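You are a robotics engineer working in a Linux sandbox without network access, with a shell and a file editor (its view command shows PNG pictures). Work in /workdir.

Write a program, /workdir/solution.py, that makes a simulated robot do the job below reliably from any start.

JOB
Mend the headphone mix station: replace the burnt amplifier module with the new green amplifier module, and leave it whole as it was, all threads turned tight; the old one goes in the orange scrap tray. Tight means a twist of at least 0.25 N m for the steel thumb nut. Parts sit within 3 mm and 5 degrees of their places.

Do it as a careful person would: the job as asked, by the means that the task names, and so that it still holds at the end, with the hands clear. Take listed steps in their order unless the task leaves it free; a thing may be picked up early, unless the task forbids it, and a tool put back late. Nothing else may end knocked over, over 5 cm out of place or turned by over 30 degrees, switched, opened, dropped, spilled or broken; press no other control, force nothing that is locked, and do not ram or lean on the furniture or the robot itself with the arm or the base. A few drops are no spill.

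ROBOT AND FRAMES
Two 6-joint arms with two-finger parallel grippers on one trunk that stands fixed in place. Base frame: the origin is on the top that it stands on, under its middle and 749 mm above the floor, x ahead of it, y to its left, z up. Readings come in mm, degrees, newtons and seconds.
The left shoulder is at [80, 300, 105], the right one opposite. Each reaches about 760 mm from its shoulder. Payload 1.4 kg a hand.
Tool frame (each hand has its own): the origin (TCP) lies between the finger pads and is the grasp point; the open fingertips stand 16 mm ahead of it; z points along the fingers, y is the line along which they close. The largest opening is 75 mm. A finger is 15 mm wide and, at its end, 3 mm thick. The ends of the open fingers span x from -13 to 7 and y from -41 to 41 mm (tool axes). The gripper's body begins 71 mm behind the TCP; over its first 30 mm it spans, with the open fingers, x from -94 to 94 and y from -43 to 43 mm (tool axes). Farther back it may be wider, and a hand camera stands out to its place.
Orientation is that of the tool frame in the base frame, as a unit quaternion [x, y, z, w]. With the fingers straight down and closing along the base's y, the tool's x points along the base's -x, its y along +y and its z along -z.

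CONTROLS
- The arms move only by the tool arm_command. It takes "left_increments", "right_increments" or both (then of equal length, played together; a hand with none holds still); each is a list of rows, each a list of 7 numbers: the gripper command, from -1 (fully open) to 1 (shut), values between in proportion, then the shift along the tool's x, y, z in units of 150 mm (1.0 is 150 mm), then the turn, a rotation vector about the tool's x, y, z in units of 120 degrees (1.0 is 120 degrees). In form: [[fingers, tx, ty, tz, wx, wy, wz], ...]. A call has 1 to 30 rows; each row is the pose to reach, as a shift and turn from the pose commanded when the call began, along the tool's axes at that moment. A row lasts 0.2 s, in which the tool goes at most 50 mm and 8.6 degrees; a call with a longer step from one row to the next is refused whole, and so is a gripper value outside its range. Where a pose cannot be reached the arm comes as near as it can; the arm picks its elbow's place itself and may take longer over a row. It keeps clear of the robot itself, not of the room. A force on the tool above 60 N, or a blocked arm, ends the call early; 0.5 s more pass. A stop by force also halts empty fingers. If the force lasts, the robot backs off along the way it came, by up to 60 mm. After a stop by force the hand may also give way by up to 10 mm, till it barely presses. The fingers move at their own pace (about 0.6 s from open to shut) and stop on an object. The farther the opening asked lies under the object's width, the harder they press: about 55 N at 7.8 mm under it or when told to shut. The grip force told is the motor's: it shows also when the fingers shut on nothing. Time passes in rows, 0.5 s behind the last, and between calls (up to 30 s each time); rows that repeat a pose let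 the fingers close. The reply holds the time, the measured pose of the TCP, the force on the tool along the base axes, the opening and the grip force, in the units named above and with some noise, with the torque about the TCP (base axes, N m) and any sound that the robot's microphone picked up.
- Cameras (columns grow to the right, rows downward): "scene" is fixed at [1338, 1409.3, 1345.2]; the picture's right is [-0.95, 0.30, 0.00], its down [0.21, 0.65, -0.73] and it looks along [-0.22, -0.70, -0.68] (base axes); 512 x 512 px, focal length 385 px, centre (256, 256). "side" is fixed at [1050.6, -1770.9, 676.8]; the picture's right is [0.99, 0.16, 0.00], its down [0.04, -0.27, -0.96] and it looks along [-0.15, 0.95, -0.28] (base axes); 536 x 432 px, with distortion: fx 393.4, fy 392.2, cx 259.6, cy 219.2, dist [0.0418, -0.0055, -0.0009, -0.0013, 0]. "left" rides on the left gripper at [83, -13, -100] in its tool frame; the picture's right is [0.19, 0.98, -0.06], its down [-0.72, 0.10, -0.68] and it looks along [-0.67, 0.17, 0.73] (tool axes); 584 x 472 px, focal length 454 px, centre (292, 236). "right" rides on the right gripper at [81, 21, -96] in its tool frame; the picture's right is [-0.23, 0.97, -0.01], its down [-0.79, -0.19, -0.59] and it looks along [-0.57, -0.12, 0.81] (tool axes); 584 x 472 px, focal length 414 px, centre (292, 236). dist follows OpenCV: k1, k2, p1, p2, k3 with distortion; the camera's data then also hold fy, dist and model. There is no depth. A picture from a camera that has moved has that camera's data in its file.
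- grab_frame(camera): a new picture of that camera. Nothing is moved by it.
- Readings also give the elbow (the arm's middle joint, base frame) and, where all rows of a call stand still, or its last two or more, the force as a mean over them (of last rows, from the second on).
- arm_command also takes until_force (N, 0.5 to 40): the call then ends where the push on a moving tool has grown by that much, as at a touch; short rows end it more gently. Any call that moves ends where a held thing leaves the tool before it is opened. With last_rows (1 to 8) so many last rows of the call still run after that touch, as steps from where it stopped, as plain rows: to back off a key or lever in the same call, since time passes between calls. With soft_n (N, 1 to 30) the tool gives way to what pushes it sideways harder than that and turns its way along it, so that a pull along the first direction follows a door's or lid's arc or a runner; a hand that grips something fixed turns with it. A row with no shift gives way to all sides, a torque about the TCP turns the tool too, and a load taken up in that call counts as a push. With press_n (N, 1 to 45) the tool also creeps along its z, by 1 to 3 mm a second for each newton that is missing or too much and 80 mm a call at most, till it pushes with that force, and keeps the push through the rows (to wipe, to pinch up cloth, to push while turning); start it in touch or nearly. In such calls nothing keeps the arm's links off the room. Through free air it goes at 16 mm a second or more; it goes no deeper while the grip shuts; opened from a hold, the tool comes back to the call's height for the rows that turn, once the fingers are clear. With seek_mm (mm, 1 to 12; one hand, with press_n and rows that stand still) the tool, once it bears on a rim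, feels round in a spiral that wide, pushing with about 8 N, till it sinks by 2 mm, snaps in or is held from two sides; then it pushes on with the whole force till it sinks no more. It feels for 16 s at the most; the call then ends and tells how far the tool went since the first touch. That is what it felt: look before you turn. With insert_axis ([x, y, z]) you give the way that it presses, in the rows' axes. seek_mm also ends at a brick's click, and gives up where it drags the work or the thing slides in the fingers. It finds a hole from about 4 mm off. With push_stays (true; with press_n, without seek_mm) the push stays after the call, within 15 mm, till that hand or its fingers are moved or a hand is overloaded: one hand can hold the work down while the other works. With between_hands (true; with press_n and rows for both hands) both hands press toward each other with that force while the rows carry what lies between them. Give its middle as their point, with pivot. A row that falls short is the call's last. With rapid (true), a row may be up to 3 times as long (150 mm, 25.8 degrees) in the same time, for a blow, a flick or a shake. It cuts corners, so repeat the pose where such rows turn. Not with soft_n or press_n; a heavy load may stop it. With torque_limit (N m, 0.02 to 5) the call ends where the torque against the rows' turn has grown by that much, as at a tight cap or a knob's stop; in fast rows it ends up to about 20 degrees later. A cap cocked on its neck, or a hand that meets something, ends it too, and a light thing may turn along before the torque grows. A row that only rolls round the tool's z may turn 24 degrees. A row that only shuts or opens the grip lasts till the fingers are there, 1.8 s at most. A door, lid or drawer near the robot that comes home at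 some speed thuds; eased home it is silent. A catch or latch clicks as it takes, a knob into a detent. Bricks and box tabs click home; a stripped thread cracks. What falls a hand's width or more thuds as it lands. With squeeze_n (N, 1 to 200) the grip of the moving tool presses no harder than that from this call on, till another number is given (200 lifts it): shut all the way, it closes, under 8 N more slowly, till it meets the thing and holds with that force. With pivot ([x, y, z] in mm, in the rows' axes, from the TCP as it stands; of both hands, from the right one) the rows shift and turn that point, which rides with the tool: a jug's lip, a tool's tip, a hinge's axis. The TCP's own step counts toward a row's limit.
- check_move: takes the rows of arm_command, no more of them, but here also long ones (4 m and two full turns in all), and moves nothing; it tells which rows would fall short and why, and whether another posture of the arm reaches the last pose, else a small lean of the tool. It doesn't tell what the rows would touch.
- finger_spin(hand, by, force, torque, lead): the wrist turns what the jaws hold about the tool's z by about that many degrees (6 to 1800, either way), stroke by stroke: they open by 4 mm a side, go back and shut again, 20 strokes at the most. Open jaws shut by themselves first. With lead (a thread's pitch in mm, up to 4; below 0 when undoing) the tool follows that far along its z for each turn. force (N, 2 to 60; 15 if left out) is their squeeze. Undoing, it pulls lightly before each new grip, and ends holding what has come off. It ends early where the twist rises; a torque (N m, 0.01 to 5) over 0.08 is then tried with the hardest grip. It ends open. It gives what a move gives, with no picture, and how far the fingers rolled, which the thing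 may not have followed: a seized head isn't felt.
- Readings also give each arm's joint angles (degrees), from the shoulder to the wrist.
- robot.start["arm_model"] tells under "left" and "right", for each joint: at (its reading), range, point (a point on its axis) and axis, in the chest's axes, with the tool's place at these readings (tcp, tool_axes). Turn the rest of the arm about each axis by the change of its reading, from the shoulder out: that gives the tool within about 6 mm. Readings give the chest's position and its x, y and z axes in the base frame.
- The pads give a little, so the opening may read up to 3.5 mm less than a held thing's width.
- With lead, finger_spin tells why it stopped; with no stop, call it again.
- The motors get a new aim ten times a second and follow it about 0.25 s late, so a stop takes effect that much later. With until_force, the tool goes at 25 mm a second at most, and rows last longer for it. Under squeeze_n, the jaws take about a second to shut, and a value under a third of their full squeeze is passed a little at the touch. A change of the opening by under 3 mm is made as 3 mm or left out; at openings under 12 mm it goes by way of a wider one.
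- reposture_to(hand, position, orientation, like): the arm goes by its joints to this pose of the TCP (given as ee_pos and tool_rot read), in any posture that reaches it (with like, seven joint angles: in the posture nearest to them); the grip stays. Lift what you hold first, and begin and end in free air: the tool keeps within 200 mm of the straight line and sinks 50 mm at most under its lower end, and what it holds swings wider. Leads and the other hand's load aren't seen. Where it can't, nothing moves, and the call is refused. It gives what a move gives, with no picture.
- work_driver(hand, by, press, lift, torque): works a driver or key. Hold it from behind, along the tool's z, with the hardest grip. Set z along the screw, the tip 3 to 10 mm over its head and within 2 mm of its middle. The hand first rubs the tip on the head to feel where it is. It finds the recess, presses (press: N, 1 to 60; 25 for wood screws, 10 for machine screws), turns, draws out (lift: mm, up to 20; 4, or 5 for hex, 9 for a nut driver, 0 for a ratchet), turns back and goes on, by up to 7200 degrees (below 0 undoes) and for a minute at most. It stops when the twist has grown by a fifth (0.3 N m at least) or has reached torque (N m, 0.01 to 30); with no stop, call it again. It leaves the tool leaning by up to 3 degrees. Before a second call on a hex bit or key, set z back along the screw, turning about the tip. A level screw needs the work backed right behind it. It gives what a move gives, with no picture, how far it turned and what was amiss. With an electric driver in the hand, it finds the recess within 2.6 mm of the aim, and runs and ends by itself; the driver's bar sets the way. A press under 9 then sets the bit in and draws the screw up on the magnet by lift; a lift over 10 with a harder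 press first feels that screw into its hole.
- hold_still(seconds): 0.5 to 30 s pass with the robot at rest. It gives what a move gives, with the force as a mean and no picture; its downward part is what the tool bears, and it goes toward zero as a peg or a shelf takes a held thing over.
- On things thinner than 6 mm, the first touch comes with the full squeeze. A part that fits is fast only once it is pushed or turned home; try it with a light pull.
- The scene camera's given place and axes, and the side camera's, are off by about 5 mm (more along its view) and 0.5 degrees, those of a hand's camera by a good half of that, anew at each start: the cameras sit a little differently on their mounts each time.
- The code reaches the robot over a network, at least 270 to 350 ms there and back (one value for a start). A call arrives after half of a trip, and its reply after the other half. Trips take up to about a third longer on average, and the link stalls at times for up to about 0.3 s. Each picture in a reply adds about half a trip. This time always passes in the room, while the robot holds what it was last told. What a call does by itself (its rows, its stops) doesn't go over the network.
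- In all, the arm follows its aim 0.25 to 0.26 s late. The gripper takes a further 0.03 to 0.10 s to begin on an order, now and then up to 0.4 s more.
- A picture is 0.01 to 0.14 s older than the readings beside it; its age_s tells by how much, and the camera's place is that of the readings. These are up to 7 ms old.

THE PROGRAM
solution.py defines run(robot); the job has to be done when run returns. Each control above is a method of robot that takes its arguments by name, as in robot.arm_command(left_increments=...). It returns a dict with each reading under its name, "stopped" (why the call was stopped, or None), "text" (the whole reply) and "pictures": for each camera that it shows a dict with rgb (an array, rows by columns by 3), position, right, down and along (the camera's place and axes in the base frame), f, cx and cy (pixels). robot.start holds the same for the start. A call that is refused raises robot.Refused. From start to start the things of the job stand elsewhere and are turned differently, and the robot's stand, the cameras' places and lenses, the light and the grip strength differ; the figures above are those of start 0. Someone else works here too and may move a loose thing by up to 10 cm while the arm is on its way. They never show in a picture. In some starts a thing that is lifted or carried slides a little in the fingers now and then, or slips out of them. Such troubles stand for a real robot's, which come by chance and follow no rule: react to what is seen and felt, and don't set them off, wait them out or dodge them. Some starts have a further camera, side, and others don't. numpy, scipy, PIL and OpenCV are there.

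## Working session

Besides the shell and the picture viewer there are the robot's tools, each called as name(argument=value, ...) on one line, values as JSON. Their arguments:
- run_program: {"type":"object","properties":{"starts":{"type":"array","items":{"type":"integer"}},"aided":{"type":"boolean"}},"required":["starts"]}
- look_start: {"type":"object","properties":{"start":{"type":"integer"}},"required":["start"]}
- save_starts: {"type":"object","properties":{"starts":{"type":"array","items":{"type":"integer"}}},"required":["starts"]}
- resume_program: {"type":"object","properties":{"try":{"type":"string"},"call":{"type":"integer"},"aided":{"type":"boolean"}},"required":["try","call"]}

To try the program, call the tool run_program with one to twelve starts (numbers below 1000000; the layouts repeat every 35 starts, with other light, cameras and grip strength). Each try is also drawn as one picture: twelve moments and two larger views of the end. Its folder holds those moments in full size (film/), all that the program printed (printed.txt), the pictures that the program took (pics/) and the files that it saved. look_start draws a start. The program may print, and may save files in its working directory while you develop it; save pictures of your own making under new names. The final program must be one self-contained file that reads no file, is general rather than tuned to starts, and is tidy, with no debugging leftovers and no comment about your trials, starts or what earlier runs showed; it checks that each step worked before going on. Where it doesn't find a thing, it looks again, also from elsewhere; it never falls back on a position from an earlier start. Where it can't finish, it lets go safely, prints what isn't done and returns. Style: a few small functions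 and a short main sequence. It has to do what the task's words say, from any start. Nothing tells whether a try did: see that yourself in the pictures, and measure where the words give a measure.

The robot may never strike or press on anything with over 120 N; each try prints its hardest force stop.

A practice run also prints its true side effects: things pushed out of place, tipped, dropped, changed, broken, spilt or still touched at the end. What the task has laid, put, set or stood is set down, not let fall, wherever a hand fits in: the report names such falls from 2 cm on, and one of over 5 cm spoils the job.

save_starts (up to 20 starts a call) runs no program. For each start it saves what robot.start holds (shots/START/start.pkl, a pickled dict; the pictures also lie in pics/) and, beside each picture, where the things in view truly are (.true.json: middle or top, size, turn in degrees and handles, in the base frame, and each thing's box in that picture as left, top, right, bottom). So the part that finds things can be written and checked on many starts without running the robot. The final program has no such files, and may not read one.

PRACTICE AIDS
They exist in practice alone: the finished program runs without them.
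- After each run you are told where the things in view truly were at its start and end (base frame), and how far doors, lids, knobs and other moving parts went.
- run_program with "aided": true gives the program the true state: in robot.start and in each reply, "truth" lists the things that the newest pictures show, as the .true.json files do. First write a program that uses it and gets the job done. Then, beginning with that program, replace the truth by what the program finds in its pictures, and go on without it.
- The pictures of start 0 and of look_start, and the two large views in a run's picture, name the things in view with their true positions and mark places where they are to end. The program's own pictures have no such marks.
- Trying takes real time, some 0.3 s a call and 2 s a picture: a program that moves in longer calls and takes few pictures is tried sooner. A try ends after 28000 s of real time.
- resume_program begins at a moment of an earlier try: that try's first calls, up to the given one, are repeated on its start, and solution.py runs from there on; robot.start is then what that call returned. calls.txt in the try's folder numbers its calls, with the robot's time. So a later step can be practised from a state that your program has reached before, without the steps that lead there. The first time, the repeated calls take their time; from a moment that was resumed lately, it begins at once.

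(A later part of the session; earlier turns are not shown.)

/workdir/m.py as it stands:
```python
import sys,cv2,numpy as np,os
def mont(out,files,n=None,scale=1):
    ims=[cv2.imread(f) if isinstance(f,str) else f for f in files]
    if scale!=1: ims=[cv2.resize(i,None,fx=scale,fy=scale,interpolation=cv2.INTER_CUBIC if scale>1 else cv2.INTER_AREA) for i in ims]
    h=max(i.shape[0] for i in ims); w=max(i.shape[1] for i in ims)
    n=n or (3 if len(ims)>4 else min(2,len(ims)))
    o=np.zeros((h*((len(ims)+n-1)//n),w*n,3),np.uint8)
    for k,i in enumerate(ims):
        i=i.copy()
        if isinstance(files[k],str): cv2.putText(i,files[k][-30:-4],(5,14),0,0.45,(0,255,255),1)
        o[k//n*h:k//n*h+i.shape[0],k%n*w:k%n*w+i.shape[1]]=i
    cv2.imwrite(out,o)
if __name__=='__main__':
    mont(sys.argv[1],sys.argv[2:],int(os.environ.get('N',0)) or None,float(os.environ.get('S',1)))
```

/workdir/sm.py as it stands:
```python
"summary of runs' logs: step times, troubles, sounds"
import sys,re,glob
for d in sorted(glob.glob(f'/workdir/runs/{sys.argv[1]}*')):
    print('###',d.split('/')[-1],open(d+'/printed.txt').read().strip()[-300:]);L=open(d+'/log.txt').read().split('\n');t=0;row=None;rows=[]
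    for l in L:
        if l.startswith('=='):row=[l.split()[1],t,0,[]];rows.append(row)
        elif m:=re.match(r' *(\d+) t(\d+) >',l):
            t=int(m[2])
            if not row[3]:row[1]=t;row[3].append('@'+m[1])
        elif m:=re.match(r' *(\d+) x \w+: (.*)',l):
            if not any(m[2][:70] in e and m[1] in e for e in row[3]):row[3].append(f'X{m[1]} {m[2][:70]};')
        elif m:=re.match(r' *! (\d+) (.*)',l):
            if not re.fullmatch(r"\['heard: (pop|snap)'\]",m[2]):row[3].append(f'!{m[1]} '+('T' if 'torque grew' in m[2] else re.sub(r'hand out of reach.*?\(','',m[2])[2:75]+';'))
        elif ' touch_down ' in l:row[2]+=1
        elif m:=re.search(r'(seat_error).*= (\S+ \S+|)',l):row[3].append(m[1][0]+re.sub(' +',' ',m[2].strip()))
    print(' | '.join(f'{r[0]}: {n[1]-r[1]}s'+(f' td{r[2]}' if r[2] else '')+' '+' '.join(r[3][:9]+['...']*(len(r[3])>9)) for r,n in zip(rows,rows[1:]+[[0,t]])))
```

```bash
cd /workdir && cat src/i_handling.py
```

```text
# ------------------------------------------------------------------ picking up and setting down


def watch(bench, arm, part, needed=True):
    """Looks at a part that the hand is coming to, which must still be near where it was."""
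    before, view = bench.where(part), arm.look()
    if arm.part not in (None, part):
        check_hand(arm, view)
    seen = sight(bench, arm, view) if part.seated else locate(bench, view, part)
    if needed and not seen or norm(log6(inv(before) @ bench.where(part))) > 30:
        part.astray = not part.seated
        raise Trouble(f"the {part.name} is not where it was")


def closing(arm, part, last):
    """Openings through which the fingers close gently on a part."""
    return [w for w in part.width + np.array([4, .5, -3, -6.5]) if last + 3 <= w <= arm.opening - 3] + [last]


def take(bench, arm, part, grasp):
    """Brings the fingers around a part, correcting by sight on the way, and closes them."""
    arm.grip(part.opening)
    bench.go(arm, above(bench.where(part) @ grasp, part.hover))
    watch(bench, arm, part)
    arm.straight(above(bench.where(part) @ grasp, .7 * part.hover))
    arm.settle(above(bench.where(part) @ grasp, .7 * part.hover), 2.5)
    arm.straight(above(bench.where(part) @ grasp, 0 if part.seated else 4))
    watch(bench, arm, part, needed=not part.seated)
    arm.settle(bench.where(part) @ grasp, 1.2)
    arm.grip(*closing(arm, part, 0))
    if not -3.5 < arm.width - part.width < (1.5 if part.seated else 4.5):
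        if arm.width < 12 or not part.seated:
            bench.lose(part)
        arm.grip(part.opening)
        raise Trouble(f"the fingers missed the {part.name}")
    arm.part, arm.grasp = part, inv(bench.where(part)) @ arm.tool
    check_hand(arm, arm.look(), fresh=True)


def let_go(bench, arm):
    part = arm.part
    arm.relax()
    part.T, part.astray, arm.part = bench.where(part), False, None
    arm.grip(part.width + 3, part.opening)
    arm.rise(part.hover)


def set_down(bench, arm, T):
    """Lowers the held part to a pose, and on until something bears it."""
    arm.settle(shift(z=.8 * arm.part.hover) @ T @ arm.grasp, 4)
    for depth in range(6, 30, 5):
        aim = shift(z=-depth - 1.5 * arm.part.weight) @ T @ arm.grasp
        arm.straight(aim, free=False)
        if arm.tool[2, 3] > aim[2, 3] + 3:
            break
    let_go(bench, arm)


def park(bench, arm):
    """Sets the held part down on a spot that is seen to be bare."""
    part = arm.part
    while (T := plan_spot(bench, arm, part, arm.grasp)[0]) is not None:
        bench.go(arm, shift(z=part.hover) @ T @ arm.grasp)
        check_hand(arm, view := arm.look())
        colours, seen = view.chart(bench.table)
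        taken = seen & bench.footprint(part, T) & (norm((colours[..., 1:] - arm.table_hue) * (1, .6)) > .2)
        if taken.sum() < 12:
            return set_down(bench, arm, T)
        bench.bare &= ~taken
    raise Trouble(f"there is no room for the {part.name}")


def pick_up(bench, part):
    """The arm that holds a loose part, after picking it up if need be."""
    if not bench.hand_with(part):
        if part.astray:
            find(bench, part)
        arm, grasp = plan_pick(bench, part)
        take(bench, arm, part, grasp)
        arm.rise(part.hover, free=False)
        check_hand(arm, arm.look())
    return bench.hand_with(part)


def fetch(bench, part):
    """The arm that holds a loose part so that it can bring it to its goal; it may be set down on the way."""
    for _ in range(4):
        arm = pick_up(bench, part)
        if fitness(bench, arm, part, arm.grasp[None], 3).any():
            return arm
        park(bench, arm)
    raise Trouble(f"no hand can bring the {part.name} to its place")


# ------------------------------------------------------------------ taking apart


@contextlib.contextmanager
def pressing(bench, arm, hold, newtons=HOLD):
    """Keeps the shut fingers pressed on a spot of the station."""
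    arm.grip(0)
    bench.travel(arm, arm.joints(shift(z=32) @ bench.station @ hold))
    sight(bench, arm, arm.look())
    arm.settle(shift(z=28) @ bench.station @ hold, 2)
    arm.straight(shift(z=-5) @ bench.station @ hold, free=False)
    touch = arm.q
    if norm((arm.tool - bench.station @ hold)[:3, 3]) > 7 or (reply := arm.push(newtons, touch, FINGERTIPS))["stopped"]:
        raise Trouble("the station cannot be held down")
    yield reply
    arm.push(0, touch, FINGERTIPS)
    arm.rise(32)


def pull_off(bench, part):
    """Pulls a knob or module off, harder and harder, while the other hand holds the station down."""
    arm, grasp, hold, _ = plan_hold(bench, part)
    take(bench, arm, part, grasp)
    with pressing(bench, arm.other, hold):
        seated, start = arm.q, arm.tool
        for newtons in range(7, PULL + 1, 3):
            reply = arm.push(-newtons, seated, recoil_upright=True)
            if not arm.holds or "pop" in reply["text"] or arm.tool[2, 3] - start[2, 3] > 8 + .6 * newtons:
                break
        else:
            raise Trouble(f"the {part.name} does not come off")
        part.seated, part.clicked = not arm.holds, False
        arm.straight(shift(z=part.hover) @ start, free=False)
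    check_hand(arm, view := arm.look())
    sight(bench, arm, view)


def lift_plate(bench, plate):
    arm, grasp, _ = plan_lift(bench)
    take(bench, arm, plate, grasp)
    seated, start = arm.q, arm.tool
    for newtons in (5, 9):
        arm.push(-newtons, seated, recoil_upright=True)
    plate.seated = False
    arm.straight(shift(z=plate.hover) @ start, 8, free=False)
    if arm.tool[2, 3] < start[2, 3] + plate.entry + 4:
        plate.seated = True
        raise Trouble("the faceplate does not come off")
    check_hand(arm, arm.look())


def stroke(bench, arm, nut, start, end, pace, openings, sink=0, **options):
    """Moves the fingers through the openings, then turns about the nut's axis, by pace degrees a row."""
    steps = np.r_[0, .5, np.ones(int(abs(end - start) / pace)), .5]
    yaws = start + (end - start) * np.cumsum(steps) / steps.sum()
    gripping = openings[-1] < nut.width
    rises = (yaws - start) / 360 * gripping
    aims = list(arm.aims(arm.joints(bench.where(nut) @ level(0, 0, rises - sink, yaws - yaw_of(arm.grasp @ DOWN)) @ arm.grasp)))
    still = arm.command if gripping else arm.q + arm.lag[:, 0]
    nut.rise = np.clip(nut.rise + rises[-1], 0, nut.entry)
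    reply = arm.send([still] * len(openings) + aims, openings + openings[-1:] * len(aims), rapid=True, **options)
    if gripping and not arm.holds:
        bench.lose(nut)
        raise Trouble(f"the {nut.name} has left the fingers")
    return reply


def swing_back(bench, arm, nut, start, end):
    """Opens the fingers, turns them back and centres them on the nut again."""
    arm.grasp = nut.grasp(end, pitch_of(arm.grasp @ DOWN))
    stroke(bench, arm, nut, start, end, 23, [arm.opening, nut.opening - 3])
    watch(bench, arm, nut, needed=False)
    arm.settle(bench.where(nut) @ arm.grasp, 1.5)


def comes_off(arm):
    """Tries a light pull on what the hand holds."""
    posture, height = arm.q, arm.tool[2, 3]
    arm.push(-4, posture, recoil_upright=True)
    if arm.tool[2, 3] > height + 2.5:
        arm.push(-7, posture, recoil_upright=True)
    if arm.tool[2, 3] > height + 6:
        return True
    arm.push(0, posture)


def loosen(bench, nut):
    """Breaks a nut loose while the other hand keeps the station from turning along."""
    arm, grasp, hold, span = plan_hold(bench, nut)
    take(bench, arm, nut, grasp)
    with pressing(bench, arm.other, hold):
        stroke(bench, arm, nut, low := yaw_of(grasp @ DOWN), low + span, 4, [0])
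    let_go(bench, arm)


def unscrew(bench, nut):
    if nut.rise < .1:
        loosen(bench, nut)
    arm, pitch, low, high, entries = plan_turning(bench, nut, bench.arms, nut.pitches[:3])
    take(bench, arm, nut, nut.grasp(yaw := entries[0], pitch))
    for _ in range(3600 // (high - low)):
        if nut.rise > 2 and comes_off(arm):
            nut.seated = False
            arm.grip(0)
            arm.rise(nut.hover - 8)
            return check_hand(arm, arm.look(), fresh=True)
        if yaw == high:
            swing_back(bench, arm, nut, high, yaw := low)
        stroke(bench, arm, nut, yaw, yaw := high, 14, closing(arm, nut, 19))
    raise Trouble(f"the {nut.name} does not come off")


def take_off(bench, part, detach):
    if part.seated:
        detach(bench, part)
    park(bench, pick_up(bench, part))


def scrap(bench, module):
    """Pulls the burnt module, stands it in the tray and sees that it stays there."""
    if bench.tray.astray:
        find(bench, bench.tray)
    if module.seated:
        pull_off(bench, module)
    arm = fetch(bench, module)
    for first in (True, False):
        T = max(goals(bench, module), key=lambda T: bench.ease(arm, module, T, arm.grasp, 3) - arm.miss(T @ arm.grasp) / 20)
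        bench.go(arm, shift(z=module.hover) @ T @ arm.grasp)
        watch(bench, arm, bench.tray, needed=first and bench.caution < 2)
    set_down(bench, arm, T)
    if not locate(bench, arm.look(), module):
        find(bench, module)
    if not in_tray(bench, module):
        raise Trouble(f"the {module.name} is not in the tray")


def in_tray(bench, part):
    return np.abs(apply(inv(bench.tray.T) @ part.T, part.pinch)).max() < 38


# ------------------------------------------------------------------ putting together


def seat_in_view(bench, arm):
    """Where the seat of the held part lies, by the camera on the same hand."""
    check_hand(arm, view := arm.look())
    if not sight(bench, arm, view):
        raise Trouble("the station is not where it was")
    return bench.station @ arm.part.home


def post_watcher(bench, arm):
    """Puts the other camera where it sees the case, which the held faceplate will hide; gives what to use for seat_in_view."""
    watcher, points = arm.other, apply(bench.station, grid(range(-110, 111, 55), (-65, 0, 65), (0, 25)).T)
    way = np.linspace(arm.q, arm.joints(bench.station @ shift(z=30) @ arm.grasp), 4)
    bench.travel(watcher, viewpoint(bench, watcher, points, np.ones(len(points)), 260, way)[2])
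    watcher.relax()
    if not sight(bench, watcher, watcher.look()):
        raise Trouble("the station is not where it was")
    camera = watcher.tool @ watcher.mount

    def seat_from_aside(bench, arm):
        check_hand(arm, arm.look())
        view, held = watcher.look(), bench.where(arm.part)
        view.camera = camera
        match = view.fit(arm.part.edges, view.slide(arm.part.edges, held, 21)[1], [3, 3, .4, 1, 1, 1], prior=held)
        return held @ inv(match.T) @ bench.station if match.count > 60 else bench.station
    return seat_from_aside


def touch_down(bench, arm, misses, seat_seen=seat_in_view):
    """Lowers the held part onto its seat by sight, after misses a little to one side; gives how far it has left to go."""
    part = arm.part
    aside = part.play * np.sqrt(max(misses - 1, 0)) * np.array([np.cos(2.4 * misses), np.sin(2.4 * misses)])
    for k in range(16):
        seat = seat_seen(bench, arm) @ shift(*aside)
        if norm(apply(arm.grasp, PAD) - part.pinch) > 7.5:
            raise Trouble(f"the {part.name} has slid in the fingers")
        touch = seat @ shift(z=part.entry)
        over = bench.calibration.tool(arm.side, arm.joints(touch @ arm.grasp) - arm.dip(6))
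        if arm.miss(over) > 1.8:
            arm.straight(over, 8)
            arm.settle(over, 1.3)
        elif not arm.trim(touch, .15 + .15 * part.play + .02 * k):
            break
    arm.follow([arm.q + arm.dip((bench.where(part) - touch)[2, 3] + 5)], 3, free=False)
    return seat


def learn_from_miss(bench, arm):
    """A part that rests on the rim of its seat shows how far from the camera it truly is."""
    seat, held = seat_in_view(bench, arm), bench.where(arm.part)
    ray = apply(held, arm.part.pinch) - (arm.tool @ arm.mount)[:3, 3]
    error = arm.part.entry - (held - seat)[2, 3]
    if abs(error) < 2.5 and arm.part is bench.new:
        arm.grasp = inv(shift(*ray * error / ray[2]) @ held) @ arm.tool


def enter(bench, arm, newtons, seat_seen=seat_in_view):
    """Lowers the held part onto its seat and pushes, until it goes in; gives the arm's posture there."""
    part = arm.part
    bench.travel(arm, arm.joints(bench.station @ part.home @ shift(z=part.hover) @ arm.grasp))
    for misses in range(8):
        seat = touch_down(bench, arm, misses, seat_seen)
        home = arm.joints(shift(z=(seat - bench.where(part))[2, 3]) @ arm.tool)
        part.clicked = snaps(arm, newtons, home)
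        if part.clicked or arm.holds and (bench.where(part) - seat)[2, 3] < max(3.5, .3 * part.entry):
            part.seated, part.rise = True, 0
            return home
        if seat_seen is seat_in_view:
            learn_from_miss(bench, arm)
        arm.straight(seat @ shift(z=part.entry + 14) @ arm.grasp, free=False)
    raise Trouble(f"the {part.name} does not go in")


def snaps(arm, newtons, posture):
    """Pushes the held part down, eases off, and tells whether it was heard to snap in."""
    return "snap" in arm.push(newtons, posture)["text"] + arm.push(0, posture)["text"]


def push_home(bench, part):
    """Mounts a knob or module; if it does not snap in from the grip, the fingertips press on its top."""
    if not part.seated:
        arm = fetch(bench, part)
        bench.rest(arm.other)
        home = enter(bench, arm, 22)
        part.clicked = part.clicked or snaps(arm, 34, home)
        let_go(bench, arm)
    upright = part.grasp(np.array(part.yaws), 0)
    arm = min(bench.arms, key=lambda arm: (not fitness(bench, arm, part, upright, 3).any(), arm.miss(bench.where(part) @ upright[0])))
    if not part.clicked:
        bench.rest(arm.other)
        on_top = part.home @ shift(z=part.rise + part.corners[:, 2].max() + TIP - upright[0, 2, 3])
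        with pressing(bench, arm, on_top @ upright[fitness(bench, arm, part, upright, 3).argmax()], 46):
            part.rise = 0
    if not sits_right(bench, arm, part, 2 + part.clicked, 3.5):
        pull_off(bench, part)
        raise Trouble(f"the {part.name} does not sit right")


def lay_plate(bench, plate):
    arm = fetch(bench, plate)
    enter(bench, arm, 1, post_watcher(bench, arm))
    let_go(bench, arm)
    plate.seated = False
    if not locate(bench, arm.look(), plate) or norm((plate.T - bench.station)[:3, 3]) > 10 or tilt_of(plate.T) > 1.5:
        park(bench, pick_up(bench, plate))
        raise Trouble("the faceplate does not sit right")
    plate.seated = True


def start_thread(bench, nut):
    """Sets a nut on its stud and turns it until the thread holds; gives the arm and the ends of its stroke."""
    arm = fetch(bench, nut)
    *_, low, high, entries = plan_turning(bench, nut, [arm], [pitch_of(arm.grasp @ DOWN)])
    for misses in range(6):
        arm.grasp = turn(2, (start := max(entries[-3:])) - yaw_of(arm.grasp @ DOWN)) @ arm.grasp
        bench.go(arm, bench.station @ nut.home @ shift(z=nut.hover) @ arm.grasp)
        touch_down(bench, arm, misses)
        nut.seated, nut.rise = True, nut.entry
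        stroke(bench, arm, nut, start, low, 10, [0], sink=5)
        if not comes_off(arm):
            return arm, low, high
        nut.seated = False
    raise Trouble(f"the {nut.name} does not catch the thread")


def tighten(bench, nut):
    """Turns a nut until it resists with a twist of TIGHT, while the other hand keeps the station from turning along."""
    arm, grasp, hold, span = plan_hold(bench, nut)
    low, high = yaw_of(grasp @ DOWN) + np.array([0, span])
    take(bench, arm, nut, turn(2, span) @ grasp)
    with pressing(bench, arm.other, hold):
        for _ in range(40):
            if "torque" in str(stroke(bench, arm, nut, high, low, 3, closing(arm, nut, 0), torque_limit=TIGHT)["stopped"]):
                break
            swing_back(bench, arm, nut, low, high)
        else:
            raise Trouble(f"the {nut.name} does not get tight")
    let_go(bench, arm)
    nut.rise = 0
    if not sits_right(bench, arm, nut, 1.8):
        unscrew(bench, nut)
        raise Trouble(f"the {nut.name} jams")


def screw_on(bench, nut):
    """Runs a nut down in long strokes until just short of its seat, and turns it tight."""
    if not nut.seated:
        arm, low, high = start_thread(bench, nut)
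        while nut.rise > .2:
            swing_back(bench, arm, nut, low, high)
            end = max(low, high - 360 * (nut.rise - .08))
            if stroke(bench, arm, nut, high, end, 14, closing(arm, nut, 20), torque_limit=.2)["stopped"]:
                break
        let_go(bench, arm)
    tighten(bench, nut)
```

```bash
cd /workdir && ls runs | tail -12 && python sm.py 051 && cat seg.py lv.py | head -60
```

```text
049_start44
049_start48
049_start96
050_start131
050_start154
050_start43
050_start79
051_start106
051_start57
051_start64
051_start68
051_start70
### 051_start106 
0: 255s @0 | 1: 65s @116 | 2: 58s @154 | 3: 56s @189 | 4: 55s @226 | 5: 64s @262 | 6: 212s @303 | 7: 191s @406 | 8: 33s @503 | 9: 67s @528 | 10: 48s td1 @573 s1.08 0.73 | 11: 106s td1 @610 X629 the station is not where it was; | 12: 233s td1 @693 !797 T s0.91 11.35 | 13: 190s td1 @805 !882 T s-1.44 -12.62 | 14: 53s td1 @890 s1.00 -0.36 | 15: 44s td1 @926 s-1.29 -0.10 | 16: 42s td1 @957 s-1.13 1.31 | 17: 41s td1 @990 s-0.72 0.42 | 18: 64s td3 @1023 s-1.49 -1.41
### 051_start57 
0: 197s @0 | 1: 69s @97 | 2: 64s @142 | 3: 57s @186 | 4: 59s @225 | 5: 68s @264 | 6: 181s @306 | 7: 195s @396 | 8: 34s @491 | 9: 101s @517 | 10: 93s td1 @586 s0.76 -0.07 | 11: 61s td1 @652 | 12: 225s td1 @711 !805 T s-0.18 -4.46 | 13: 218s td1 @813 !910 T s1.32 -9.44 | 14: 48s td1 @918 s0.40 0.37 | 15: 37s td1 @954 s0.28 -0.28 | 16: 40s td1 @985 s0.54 -0.15 | 17: 36s td1 @1017 s0.15 -1.72 | 18: 147s td8 @1046 s1.06 -0.89
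### 051_start64 
0: 238s @0 | 1: 71s @107 | 2: 63s @152 | 3: 54s @195 | 4: 50s @233 | 5: 59s @270 | 6: 246s @310 !327 left row 4: the arm would meet the robot's body; short by 6.0 mm and 1.0 ; X327 the left arm cannot reach; | 7: 191s @437 | 8: 34s @531 | 9: 112s @557 | 10: 53s td1 @629 s0.91 0.32 | 11: 252s td1 @675 X681 the faceplate is not where it was; X750 the faceplate is nowhere to be seen; | 12: 269s td1 @836 !921 left row 4: the arm would meet the robot's body; short by 14.0 mm and 3.0; X921 the left arm cannot reach; !956 T s-0.78 0.21 | 13: 219s td1 @964 !1053 T s0.51 1.96 | 14: 50s td1 @1061 s0.41 -1.01 | 15: 37s td1 @1102 s0.58 -1.11 | 16: 34s td1 @1133 s0.73 -1.54 | 17: 37s td1 @1160 s0.51 -0.55 | 18: 50s td1 @1191 s0.24 0.20
### 051_start68 
0: 215s @0 | 1: 67s @97 | 2: 56s @137 | 3: 55s @176 | 4: 49s @215 | 5: 57s @252 | 6: 188s @290 | 7: 200s @386 | 8: 31s @488 | 9: 75s @514 | 10: 58s td1 @562 s0.93 0.62 | 11: 53s td1 @606 | 12: 205s td1 @653 !742 T s-1.62 17.38 | 13: 216s td1 @750 !843 T s0.86 -15.89 | 14: 56s td1 @851 s0.30 -2.11 | 15: 51s td1 @892 s0.11 -0.68 | 16: 49s td1 @934 s-0.81 -0.29 | 17: 36s td1 @978 s-0.15 -0.55 | 18: 57s td1 @1007 s1.24 -0.08
### 051_start70 
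0: 223s @0 | 1: 63s @103 | 2: 56s @143 | 3: 57s @182 | 4: 61s @220 | 5: 66s @260 | 6: 324s @302 | 7: 203s @495 | 8: 32s @601 | 9: 109s @626 | 10: 72s td1 @699 s0.21 -0.20 | 11: 115s td1 @750 X774 the station is not where it was; | 12: 294s td1 @835 !986 T s-0.15 1.98 | 13: 214s td1 @994 !1091 T s-0.20 -8.44 | 14: 61s td1 @1099 s-0.35 -0.24 | 15: 40s td1 @1151 s0.95 1.18 | 16: 37s td1 @1182 s-0.43 0.59 | 17: 45s td1 @1211 s-1.00 -1.96 | 18: 45s td1 @1251 s0.20 -1.05
"log lines of a run between two calls"
import sys,re
run,a,b=sys.argv[1],int(sys.argv[2]),int(sys.argv[3]);w=int(sys.argv[4]) if sys.argv[4:] else 150;n=0
for l in open(f'/workdir/runs/{run}/log.txt'):
    if m:=re.match(r' *!? *(\d+) ',l):n=int(m[1])
    if a<=n<=b and not(sys.argv[5:] and re.search(sys.argv[5],l)):print(re.sub(r'(?<=\S) +',' ',l.rstrip()).replace('hand out of reach, approached as far as the arm can','OOR')[:w])
"montage of a traced run's views: lv.py run [calls...]"
from devlib import *
from m import mont
import glob
run='runs/'+sys.argv[1];ns=[int(x) for x in sys.argv[2:]] or sorted(int(f[-8:-4]) for f in glob.glob(run+'/view_*.pkl'))
ims=[]
for n in ns:
    v=getview(run,n);im=v.rgb[...,::-1].copy();cv2.putText(im,f'{n} {v.side}',(5,28),0,1,(0,255,255),2);ims.append(im)
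k=1 if len(ims)<2 else 2 if len(ims)<5 else 3 if len(ims)<10 else 4 if len(ims)<17 else 6
mont('v/m1.png',ims,k,min(1,2.6/k))
```

```bash
cd /workdir && python seg.py 051_start64 672 800 140 | head -90; cat devlib.py
```

```text
  675 sight left 0.89/202 [-0.76 -0.79 -0.33 -0.05 -0.17 0.15] moved [-0.09 -0.08 0.01]
  675 seat_error new module (219.5 -109.8 11.6 y-177.1 t0.2) = 0.91 0.32 5.81 7.16
 675 sits_right left new module 3 3.50 = True
== 11 put the faceplate back
675 t1171 > lay_plate faceplate
 675 t1171 > fetch faceplate
  675 t1171 > pick_up faceplate
   675 plan_pick faceplate = right (0.0 26.0 19.0 y0.0 t180.0)
   675 t1171 > take right faceplate (0.0 26.0 19.0 y0.0 t180.0)
     681 track faceplate (306.0 -308.1 6.8 y174.0 t0.2) = M0.06/14 (297.2 -323.0 30.4 y172.2 t2.4)
     681 detect_near faceplate (306.0 -308.1 6.8 y174.0 t0.2) = M0.06/19 (302.0 -338.5 21.4 y160.9 t6.7)
    681 locate faceplate = False (306.0 -308.1 6.8 y174.0 t0.2)
    681 x take: the faceplate is not where it was
   681 x pick_up: the faceplate is not where it was
  681 x fetch: the faceplate is not where it was
 681 x lay_plate: the faceplate is not where it was
681 t1182 > recover
 685 t1187 > find_station
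  688 sight right 0.89/409 [-0.34 1.06 0.15 0.14 -0.05 -0.29] moved [ 0.31 0.26 -0.08]
688 t1192 > lay_plate faceplate
 688 t1192 > fetch faceplate
  688 t1192 > pick_up faceplate
   688 t1192 > find faceplate
     691 track faceplate (306.0 -308.1 6.8 y174.0 t0.2) = M0.25/43 (318.0 -310.1 19.6 y173.8 t0.9)
     691 detect_near faceplate (306.0 -308.1 6.8 y174.0 t0.2) = M0.00/0 -
     696 track faceplate (306.0 -308.1 6.8 y174.0 t0.2) = M0.10/33 (318.5 -334.9 21.2 y174.3 t3.1)
     696 detect_near faceplate (306.0 -308.1 6.8 y174.0 t0.2) = M0.25/63 (315.0 -256.1 -3.1 y-110.3 t3.5)
    696 confirm faceplate (306.0 -308.1 6.8 y174.0 t0.2) = False
    696 t1206 > search faceplate (306.0 -308.1 6.8 y174.0 t0.2)
     750 x search: the faceplate is nowhere to be seen
    750 x find: the faceplate is nowhere to be seen
   750 x pick_up: the faceplate is nowhere to be seen
  750 x fetch: the faceplate is nowhere to be seen
 750 x lay_plate: the faceplate is nowhere to be seen
750 t1313 > recover
 754 t1318 > find_station
  757 sight right 0.88/410 [ 0.18 0.37 -1.05 0.09 0.32 0.13] moved [ 0.18 -0.07 -0.04]
757 t1322 > lay_plate faceplate
 757 t1322 > fetch faceplate
  757 t1322 > pick_up faceplate
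   757 t1322 > find faceplate
     760 track faceplate (306.0 -308.1 6.8 y174.0 t0.2) = M0.11/24 (293.4 -314.0 11.5 y172.2 t5.4)
     760 detect_near faceplate (306.0 -308.1 6.8 y174.0 t0.2) = M0.42/58 (289.7 -241.2 2.2 y-89.8 t1.5)
     763 track faceplate (306.0 -308.1 6.8 y174.0 t0.2) = M0.09/25 (309.5 -336.6 28.8 y173.7 t1.6)
     763 detect_near faceplate (306.0 -308.1 6.8 y174.0 t0.2) = M0.44/55 (261.0 -236.2 1.6 y-71.3 t2.4)
    763 confirm faceplate (306.0 -308.1 6.8 y174.0 t0.2) = False
    763 t1331 > search faceplate (306.0 -308.1 6.8 y174.0 t0.2)
      778 track faceplate (338.4 -364.8 3.1 y173.8 t0.2) = M0.95/292 (338.1 -367.4 3.2 y173.5 t0.6)
      778 detect_near faceplate (338.4 -364.8 3.1 y173.8 t0.2) = M0.95/292 (338.1 -367.4 3.2 y173.5 t0.6)
      778 track faceplate (338.1 -367.4 3.2 y173.5 t0.6) = M0.95/293 (338.1 -367.4 3.3 y173.5 t0.7)
      778 track faceplate (338.1 -367.4 3.2 y173.5 t0.6) = M0.95/293 (338.1 -367.4 3.3 y173.5 t0.7)
      781 track faceplate (338.4 -364.8 3.1 y173.8 t0.2) = M0.94/237 (337.5 -366.5 3.0 y173.5 t0.4)
      781 detect_near faceplate (338.4 -364.8 3.1 y173.8 t0.2) = M0.94/238 (337.4 -366.5 3.0 y173.5 t0.4)
      781 track faceplate (338.1 -367.4 3.2 y173.5 t0.6) = M0.95/293 (338.1 -367.4 3.3 y173.5 t0.7)
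      781 track faceplate (338.1 -367.4 3.2 y173.5 t0.6) = M0.94/238 (337.4 -366.5 3.0 y173.5 t0.4)
      781 track faceplate (338.1 -367.4 3.2 y173.5 t0.6) = M0.95/293 (338.1 -367.4 3.3 y173.5 t0.7)
      781 track faceplate (338.1 -367.4 3.2 y173.5 t0.6) = M0.94/238 (337.4 -366.5 3.0 y173.5 t0.4)
      781 track faceplate (337.5 -366.5 3.0 y173.5 t0.4) = M0.95/293 (338.1 -367.4 3.2 y173.5 t0.7)
      781 track faceplate (337.5 -366.5 3.0 y173.5 t0.4) = M0.94/238 (337.4 -366.5 3.0 y173.5 t0.4)
      781 track faceplate (337.4 -366.5 3.0 y173.5 t0.4) = M0.95/293 (338.1 -367.4 3.2 y173.5 t0.6)
      781 track faceplate (337.4 -366.5 3.0 y173.5 t0.4) = M0.94/237 (337.5 -366.5 3.0 y173.5 t0.4)
     781 confirm faceplate (338.4 -364.8 3.1 y173.8 t0.2) = True
   781 plan_pick faceplate = right (0.0 26.0 19.0 y0.0 t180.0)
   781 t1359 > take right faceplate (0.0 26.0 19.0 y0.0 t180.0)
     785 track faceplate (338.1 -367.4 3.3 y173.5 t0.7) = M0.97/275 (337.5 -364.5 3.4 y173.8 t0.5)
    785 locate faceplate = True (337.5 -364.5 3.4 y173.8 t0.5)
     789 track faceplate (337.5 -364.5 3.4 y173.8 t0.5) = M0.97/233 (338.2 -365.4 3.1 y173.5 t0.4)
    789 locate faceplate = True (338.2 -365.4 3.1 y173.5 t0.4)
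    792 check_hand right = M0.97/251 (338.1 -365.7 3.2 y173.4 t0.5) [ 0.6 26.08 18.71 -0.02 0.27 -179.87] w29.9
   795 check_hand right = M0.96/250 (335.3 -364.5 49.2 y173.5 t0.4) [ 0.6 26.08 18.71 -0.02 0.27 -179.87] w29.9
  795 pick_up faceplate = right cpu7
 795 fetch faceplate = right cpu7
 795 t1380 > post_watcher right
  799 sight left 0.83/360 [ 0.09 1.29 -1.41 0.02 -0.1 -0.07] moved [-0.16 0.33 -0.02]
 799 post_watcher right = <function post_watcher.<locals
 799 t1386 > enter right 1 <function post_watcher.<locals
import sys;sys.path.insert(0,'/workdir')
import sol
from sol import *
import pickle,os,time,functools
from dev import loadrec
np.set_printoptions(suppress=True,precision=2,linewidth=220)
LOG=None
def log(*a):
    global LOG
    if LOG is None: LOG=open('log.txt','w')
    print(*a,file=LOG,flush=True)
class Rec:
    def __init__(s,robot,count=0):
        s.count=count;s._r=robot;s.start=robot.start;s.Refused=robot.Refused;s.t=0
    def __getattr__(s,n):
        f=getattr(s._r,n)
        def g(**k):
            r=f(**k);s.count+=1;s.t=r.get('t',s.t)
            odd=[l for l in r['text'].split('\n') if not l.startswith(('left_','right_','chest','t:','stops so','stopped in','every row is')) and 'joints allow' not in l] if n!='grab_frame' else []
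            if n!='grab_frame' and r['stopped']:odd.append(r['stopped'])
            if odd:log('   !',s.count,[l[:260] for l in odd])
            return r
        return g
class NoRobot: count=0
def bsave(fn,b):
    r=b.arms[0].robot
    for a in b.arms:a.robot=None
    b.count=r.count;pickle.dump(b,open(fn,'wb'))
    for a in b.arms:a.robot=r
def bload(fn,robot=None):
    b=pickle.load(open(fn,'rb'));robot=Rec(robot,b.count) if robot else NoRobot()
    for a in b.arms:a.robot=robot
    return b
def P(T): return '(%.1f %.1f %.1f y%.1f t%.1f)'%(*T[:3,3],yaw_of(T),tilt_of(T)) if T is not None else '-'
def getviews(fn):
    out=[]
    for tag,side,pic,cam,tool,w in pickle.load(open(fn,'rb')):
        v=View(pic,cam);v.tag,v.side,v.tool,v.width=tag,side,tool,w
        for h in finger_hulls(w):v.cover(apply(tool,h))
        out.append(v)
    return out
def getview(run,n):
    "a view that a traced run took at call n"
    d=pickle.load(open(f'{run}/view_{n:04d}.pkl','rb'));d['pic']['rgb']=cv2.imdecode(d['pic']['rgb'],1)
    v=View(d['pic'],d['cam']);v.__dict__.update(d)
    for h in finger_hulls(v.width):v.cover(apply(v.tool,h))
    return v
def rect(v,T,z,xr,yr,s=4,gridstep=10):
    X,Y=np.meshgrid(np.arange(xr[0],xr[1],1/s),np.arange(yr[1],yr[0],-1/s))
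    uv=v.project(apply(T,np.stack([X,Y,0*X+z],-1)));im=cv2.remap(v.rgb[...,::-1].copy(),*uv.astype(np.float32).transpose(2,0,1),cv2.INTER_CUBIC)
    if gridstep:
        for x in range(-200,200,gridstep):
            for y in range(-200,200,gridstep):
                cv2.circle(im,(int((x-xr[0])*s),int((yr[1]-y)*s)),2 if x%50==0 and y%50==0 else 1,(0,0,255) if x and y else (255,255,0),-1)
    return im
def draw(v,model,T,s=2,im=None,col=(255,0,255)):
    if im is None: im=cv2.resize(v.rgb[...,::-1],None,fx=s,fy=s,interpolation=cv2.INTER_CUBIC)
    e,uv,n=v.outline(model,inv(v.camera)@T)
    for p in uv[v.shows(uv)]:cv2.circle(im,tuple(int(x) for x in ((p+.5)*s-.5)*16),16,col,-1,cv2.LINE_AA,4)
    return im
def tri(obs):
    A=np.zeros((3,3));B=np.zeros(3);R=[]
    for v,T,uv in obs:
        C=inv(T)@v.camera;d=C[:3,:3]@np.r_[(np.array(uv)-v.centre)/v.f,1];d/=norm(d);P=np.eye(3)-np.outer(d,d);A+=P;B+=P@C[:3,3];R.append((P,C[:3,3]))
    x=np.linalg.solve(A,B);return x,np.round([norm(P@(x-c)) for P,c in R],1)
def bundle(views,Ts,make,p0,psig,sig=(2,2,2,.5,.5,.5),reaches=(8,5,4,3,3,3)):
    "joint fit of the dimensions p and one pose per view"
    p=np.array(p0,float);n=len(p);T0=list(Ts);Ts=list(Ts);N=n+6*len(views)
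    for reach in reaches:
        A=np.zeros((N,N));g=np.zeros(N);A[:n,:n]=np.diag(1/np.square(psig));g[:n]=(np.array(p0)-p)/np.square(psig);sh=[]
        for i,(v,T) in enumerate(zip(views,Ts)):
            C=inv(v.camera)@T;e,uv,nr=v.outline(make(p),C);s=v.shows(uv);e,uv,nr=e[s],uv[s],nr[s]
            off,st=v.edge_offsets(uv,nr,e[:,9:],reach);J=np.zeros((len(e),N))
            for k in range(n):
                e2=make(p+.01*np.eye(n)[k])(inv(C)[:3,3]);d=norm(e[:,None,:6]-e2[:,:6]);j=d.argmin(1)
                J[:,k]=((v.pixel(apply(C,e2[j,:3]))-uv)*nr).sum(1)/.01*(d.min(1)<.1)
            for k in range(6):J[:,n+6*i+k]=((v.pixel(apply(C@exp6(.01*np.eye(6)[k]),e[:,:3]))-uv)*nr).sum(1)/.01
            w=np.clip((st-.03)/.12,0,1)*np.clip(1-(off/(reach*(1 if reach>3 else .6)))**2,0,1)**2
            A+=J.T@(J*w[:,None]);g+=J.T@(w*off);k=np.arange(6)+n+6*i;A[k,k]+=1/np.square(sig);g[k]-=log6(inv(T0[i])@T)/np.square(sig)
            sh.append(((abs(off)<1)&(st>.05)).mean())
        d=np.linalg.solve(A,g);p+=d[:n];Ts=[T@exp6(d[n+6*i:n+6*i+6]) for i,T in enumerate(Ts)]
    print('p',p,'\nsd',np.sqrt(np.diag(np.linalg.inv(A)))[:n],'\nshare',np.round(sh,2));return p,Ts
```

```bash
cd /workdir && cat src/b_vision.py
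```

```text
# ------------------------------------------------------------------ pictures and edge models
# An edge model is a function of the eye's position (in the part's frame).  It returns rows of
# [point, direction out across the edge, tangent, colour contrast across the edge].

MIX = np.array([[.333, .333, .333], [1.2, -1.2, 0], [.5, .5, -1]], np.float32)
ANY = np.zeros(3)
COARSE, MARGIN = 3, 80
CELL = 3
CHART = np.concatenate(np.meshgrid(np.arange(-150, 660, CELL), np.arange(-780, 780, CELL), 0), -1)


def log_colour(rgb):
    """Brightness and two colour differences, all but free of the lighting."""
    return np.log(np.asarray(rgb, np.float32) + 20) @ MIX.T


def contrast(inside, outside):
    d = log_colour(outside) - log_colour(inside)
    return d / norm(d)


def likeness(colours, rgb):
    """From 0 to 1, how much these logarithmic colours resemble a paint, which glare may make pale."""
    brightness, *hue = log_colour(rgb)
    depth = np.clip(colours[..., 1:] @ hue / norm(hue) ** 2, .35, 1)
    unlike = np.hypot(.2 * (colours[..., 0] - brightness), norm(colours[..., 1:] - depth[..., None] * hue))
    return np.sqrt(depth) * np.exp(-(unlike / (.32 + .15 * norm(hue))) ** 2)


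def line(a, b, out, colour=ANY, n=8):
    a, b = np.array(a, float), np.array(b, float)
    t = (np.arange(n) + .5) / n
    return np.c_[a + t[:, None] * (b - a), np.tile(np.r_[out, (b - a) / norm(b - a), colour], (n, 1))]


def circle(centre, radius, colour=ANY, n=24):
    a = (np.arange(n) + .5) * 2 * np.pi / n
    out = np.c_[np.cos(a), np.sin(a), 0 * a]
    return np.c_[centre + radius * out, out, -out[:, 1], out[:, 0], 0 * a, np.tile(colour, (n, 1))]


def rectangle(centre, length, width, colour=ANY, step=5):
    corners = np.add(centre, np.array([[-1, -1, 0], [1, -1, 0], [1, 1, 0], [-1, 1, 0]]) * (length / 2, width / 2, 0))
    outs = [(0, -1, 0), (1, 0, 0), (0, 1, 0), (-1, 0, 0)]
    return np.vstack([line(corners[i], corners[(i + 1) % 4], outs[i], colour, int((length, width)[i % 2] / step) + 1)
                      for i in range(4)])


def stripe(a, b, width, colour, n):
    """The two edges of a level line of this width."""
    out = np.cross((0, 0, 1), np.subtract(b, a)) / norm(np.subtract(b, a))
    return np.vstack([line(a + s * width / 2 * out, b + s * width / 2 * out, s * out, colour, n) for s in (-1, 1)])


def flanks(eye, centre, radius, low, high, colour=ANY, n=4):
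    """The two outlines of an upright cylinder."""
    d = eye[:2] - centre[:2]
    half = np.arccos(min(radius / (norm(d) + 1e-9), 1))
    outs = [np.array([np.cos(a), np.sin(a), 0]) for a in np.arctan2(d[1], d[0]) + np.array([half, -half])]
    return np.vstack([line(centre + radius * o + (0, 0, low), centre + radius * o + (0, 0, high), o, colour, n)
                      for o in outs])


def facing(edges, eye, sign=1):
    """The edges on the side towards the eye, or with sign -1 on the far side."""
    return edges[sign * ((eye - edges[:, :3]) * edges[:, 3:6]).sum(1) > 0]


def unhidden(edges, eye, cylinders=(), boxes=()):
    """Drops the edges behind upright cylinders (x, y, radius, low, high) or boxes (low, high)."""
    P = edges[:, :3] + .6 * edges[:, 3:6]
    D = np.where(np.abs(eye - P) < 1e-9, 1e-9, eye - P)
    hidden = np.zeros(len(P), bool)
    for x, y, radius, low, high in cylinders:
        q = P[:, :2] - (x, y)
        a, b = (D[:, :2] ** 2).sum(1), (q * D[:, :2]).sum(1)
        root = np.sqrt(np.maximum(b * b - a * ((q * q).sum(1) - radius ** 2), 0))
        t0, t1 = (low - P[:, 2]) / D[:, 2], (high - P[:, 2]) / D[:, 2]
        enter = np.maximum((-b - root) / a, np.minimum(t0, t1))
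        hidden |= np.minimum((root - b) / a, np.maximum(t0, t1)) > np.maximum(enter, 0) + 1e-3
    for low, high in boxes:
        t0, t1 = (np.array(low) - P) / D, (np.array(high) - P) / D
        hidden |= np.maximum(t0, t1).min(1) > np.maximum(np.minimum(t0, t1).max(1), 0) + 1e-3
    return edges[~hidden]


def turned(eye, profile, colour=ANY):
    """The outline of a part that is turned about z; its profile is (radius, height) from the bottom up."""
    corners = np.array([(0, profile[0][1]), *profile, (0, profile[-1][1])])
    normals = np.diff(corners, axis=0)[:, ::-1] * (1, -1)
    edges = [flanks(eye, np.zeros(3), r, low + .5, high - .5, colour, int((high - low) / 2))
             for (r, low), (same, high) in itertools.pairwise(profile) if r == same and high - low > 3]
    for (r, z), faces in zip(profile, itertools.pairwise(normals / norm(normals)[:, None])):
        ring = circle((0, 0, z), r, colour, 32)
        lit = np.c_[((eye - ring[:, :3]) * ring[:, 3:6]).sum(1), np.full(32, eye[2] - z)] @ np.transpose(faces) > 0
        ring[:, 3:6] = ring[:, 3:6] * sum(faces)[0] + (0, 0, sum(faces)[1])
        edges.append(ring[lit[:, 0] != lit[:, 1]])
    return np.vstack(edges)


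def camera_pose(picture):
    u, _, vt = np.linalg.svd(np.array([picture["right"], picture["down"], picture["along"]]).T)
    return pose(u @ vt, picture["position"])


def sample(image, uv):
    uv = uv.astype(np.float32)
    return cv2.remap(image, uv[..., 0], uv[..., 1], cv2.INTER_LINEAR, borderMode=cv2.BORDER_REPLICATE)


def room_in(mask):
    """How far each cell of the chart lies within a mask."""
    return CELL * cv2.distanceTransform(np.pad(np.uint8(mask)[1:-1, 1:-1], 1), cv2.DIST_L2, 5)


def on_chart(chart, points):
    cells = np.nan_to_num((points - CHART[0, 0])[..., 1::-1] / CELL).round().clip(0, np.subtract(chart.shape, 1)).astype(int)
    return chart[cells[..., 0], cells[..., 1]]


class Match:
    """A fitted pose, the share and number of edge points that agree, and the pose's covariance."""

    def __init__(self, T, share=0.0, count=0, covariance=1e4 * np.eye(6)):
        self.T, self.share, self.count, self.covariance = T, share, count, covariance
        self.worth = (share - .5) * np.sqrt(count)


class View:
    """A picture and its camera's pose; parts are fitted in the frame that this pose is given in."""

    def __init__(self, picture, camera):
        self.picture, self.rgb, self.f, self.camera = picture, picture["rgb"], picture["f"], camera
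        self.centre = np.array([picture["cx"], picture["cy"]]) - .5
        self.soft = cv2.GaussianBlur(self.rgb.astype(np.float32), (0, 0), .7)
        self.covered = np.zeros(self.rgb.shape[:2], np.uint8)
        self.size = np.array(self.covered.shape[::-1])

    def pixel(self, Q):
        return Q[..., :2] / np.maximum(Q[..., 2:], 1) * self.f + self.centre

    def project(self, points):
        return self.pixel(apply(inv(self.camera), points))

    def cover(self, points):
        """Marks the outline of these points as hiding what lies behind it."""
        Q = apply(inv(self.camera), points)
        if Q[:, 2].max() > 10:
            hull = cv2.convexHull(self.pixel(np.maximum(Q, (-1e9, -1e9, 5))).round().astype(np.int32))
            cv2.fillConvexPoly(self.covered, hull, 1)
            cv2.polylines(self.covered, [hull], True, 1, 8)

    def shows(self, uv):
        inside = ((uv > 3) & (uv < self.size - 4)).all(-1)
        uv = np.where(inside[..., None], uv, 0).round().astype(int)
        return inside & (self.covered[uv[..., 1], uv[..., 0]] == 0)

    def chart(self, height):
        """The colours of a level plane as seen from above, and where the picture shows it well."""
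        points = CHART + (0, 0, height)
        uv, away = self.project(points), norm(points - self.camera[:3, 3])
        return log_colour(sample(self.soft, uv)), self.shows(uv) & (away < 2.1 * (self.camera[2, 3] - height))

    def patches(self, colour, radius, height, count, region=True):
        """The places on a level plane that look most like a round patch of this colour."""
        colours, seen = self.chart(height)
        blurred = cv2.GaussianBlur(np.dstack([colours * seen[..., None], seen]), (0, 0), .45 * radius / CELL)
        colours = blurred[..., :3] / (blurred[..., 3:] + 1e-6)
        around = [np.where(np.roll(seen, step, (0, 1)), norm(colours - np.roll(colours, step, (0, 1))), .3)
                  for step in circle(ANY, 2 * radius / CELL, n=8)[:, :2].round().astype(int)]
        score = np.tanh(2 * np.sort(around, 0)[:4].mean(0)) * likeness(colours, colour) * seen * region
        peaks = (score > .02) & (score == cv2.dilate(score, np.ones((radius, radius))))
        return CHART[peaks][np.argsort(-score[peaks])[:count]] + (0, 0, height)

    def share_painted(self, points, colour):
        """The share of these points that show a paint, or glare that may hide it."""
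        uv = self.project(points)
        rgb, shown = sample(self.soft, uv[None])[0], self.shows(uv)
        return np.sum(shown & ((likeness(log_colour(rgb), colour) > .2) | (rgb.min(1) > 190))) / max(shown.sum(), 1)

    def outline(self, model, C):
        """The model's edges for a pose in the camera's frame, with their pixels and normals."""
        edges = model(inv(C)[:3, 3])
        Q = apply(C, edges[:, :3])
        edges, Q = edges[Q[:, 2] > 20], Q[Q[:, 2] > 20]
        uv = self.pixel(Q)
        out, along = (self.pixel(Q + .1 * edges[:, k:k + 3] @ C[:3, :3].T) - uv for k in (3, 6))
        normals = along[:, ::-1] * (1, -1) / (norm(along)[:, None] + 1e-12)
        return edges, uv, normals * np.where((normals * out).sum(1) < 0, -1, 1)[:, None]

    def edge_offsets(self, uv, normals, colours, reach):
        """How far along each normal the nearest fitting edge lies, and its strength."""
        steps = np.arange(-reach - 2, reach + 3.0)
        spots = uv[:, None] + steps[:, None] * normals[:, None]
        rgb = sum(sample(self.soft, spots + k * (normals[:, ::-1] * (-1, 1))[:, None]) for k in (-1, 0, 1)) / 3
        profile = log_colour(rgb)
        change, steps = profile[:, 2:] - profile[:, :-2], steps[1:-1]
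        rise = np.where(colours.any(1)[:, None], np.einsum("nkc,nc->nk", change, colours), norm(change))
        rise *= rise > .45 * norm(change)
        peaks = rise * (rise >= np.roll(rise, 1, 1)) * (rise > np.roll(rise, -1, 1))
        peaks[:, [0, -1]] = 0
        worth = np.minimum(peaks, .25 + .2 * peaks) * np.exp(-.5 * (steps / (.7 * reach)) ** 2)
        n, k = np.arange(len(uv)), worth.argmax(1).clip(2, len(steps) - 3)
        plain = rgb[:, 2:] - rgb[:, :-2]
        near = np.einsum("nkc,nc->nk", plain[n[:, None], k[:, None] + np.arange(-2, 3)], plain[n, k])
        m = near[:, 1:4].argmax(1)
        a, b, c = near[n, m], near[n, m + 1], near[n, m + 2]
        return steps[k] + m - 1 + np.clip(.5 * (a - c) / np.minimum(a - 2 * b + c, -1e-6), -.5, .5), peaks[n, k]

    def fit(self, model, T, sigma, reaches=(10, 6, 4, 3, 3), prior=None, axes=SAME):
        """Fits a part's pose; sigma is the room around the prior, along axes given in the part's frame."""
        C, expected = inv(self.camera) @ T, inv(self.camera) @ (T if prior is None else prior)
        scaled = np.transpose([log6(inv(axes) @ exp6(.01 * step) @ axes) / .01 / sigma for step in np.eye(6)])
        stiffness = scaled.T @ scaled
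        for reach in reaches:
            edges, uv, normals = self.outline(model, C)
            seen = self.shows(uv)
            if seen.sum() < 8:
                return Match(T)
            edges, uv, normals = edges[seen], uv[seen], normals[seen]
            offsets, strength = self.edge_offsets(uv, normals, edges[:, 9:], reach)
            goal = (uv * normals).sum(1) + offsets
            for cut in (1.3 * reach, .65 * reach, .43 * reach):
                Q = apply(C, edges[:, :3])
                miss = goal - (self.pixel(Q) * normals).sum(1)
                pull = np.c_[normals, -(normals * Q[:, :2]).sum(1) / Q[:, 2]] * self.f / Q[:, 2:] @ C[:3, :3]
                J = np.c_[pull, np.radians(np.cross(edges[:, :3], pull))]
                weight = np.clip((strength - .03) / .12, 0, 1) * np.clip(1 - (miss / cut) ** 2, 0, 1) ** 2
                information = J.T @ (J * weight[:, None]) + stiffness
                C = C @ exp6(np.linalg.solve(information, J.T @ (weight * miss) - stiffness @ log6(inv(expected) @ C)))
        good = (np.abs(miss) < 1) & (strength > .05)
        return Match(self.camera @ C, good.mean(), good.sum(), np.linalg.inv(information))

    @functools.lru_cache(1)
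    def gradients(self):
        small = cv2.resize(log_colour(self.soft), None, fx=1 / COARSE, fy=1 / COARSE, interpolation=cv2.INTER_AREA)
        clear = cv2.resize(self.covered, small.shape[1::-1], interpolation=cv2.INTER_NEAREST)[..., None] == 0
        return [cv2.Sobel(cv2.GaussianBlur(small, (0, 0), .6), -1, 1 - k, k, ksize=1) * clear for k in (0, 1)]

    @functools.lru_cache(256)
    def response(self, direction, *colour):
        """Coarse map of how well, from 0 to 60, the picture shows an edge of this direction and contrast."""
        (gx, gy), (c, s) = self.gradients(), np.float32([np.cos(direction * np.pi / 8), np.sin(direction * np.pi / 8)])
        across, along = gx * c + gy * s, gx * s - gy * c
        power, stray = (np.einsum("ijc,ijc->ij", g, g) for g in (across, along))
        fitting = np.maximum(across @ np.float32(colour), 0) ** 2 if any(colour) else power
        return np.pad(np.uint8(60 * fitting / (power + 2 * stray + .02)), MARGIN)

    def slide(self, model, T, reach):
        """Slides a model up to reach pixels over the picture; gives the best score and pose."""
        m, C = min(int(reach / COARSE), MARGIN // 2), inv(self.camera) @ T
        edges, uv, normals = self.outline(model, C)
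        cells = ((uv + .5) / COARSE - .5).round().astype(int)
        directions = (np.arctan2(normals[:, 1], normals[:, 0]) * 8 / np.pi).round().astype(int) % 16
        near = ((cells >= -m) & (cells < self.size // COARSE + m)).all(1)
        score = np.zeros((2 * m + 1, 2 * m + 1), np.uint16)
        for (u, v), direction, colour in zip((cells[near] + MARGIN).tolist(), directions[near].tolist(), edges[near, 9:].tolist()):
            score += self.response(direction, *colour)[v - m:v + m + 1, u - m:u + m + 1]
        dv, du = (np.array(np.unravel_index(score.argmax(), score.shape)) - m) * COARSE / self.f
        if C[2, 3] > 40:
            return score.max(), self.camera @ shift(du * C[2, 3], dv * C[2, 3]) @ C
        return score.max(), T
```

```bash
cd /workdir && ls runs/051_start64/view_0{69,70,71,72,73,74,75}* | sed 's/.*view_0//;s/.pkl//' | tr '\n' ' ' && python lv.py 051_start64 $(ls runs/051_start64/view_0{69,70,71,72,73,74}* | sed 's/.*view_0//;s/.pkl//' | head -16)
```

```text
691 696 699 702 705 708 711 714 717 720 723 726 729 732 739 742 747 750 757 
```

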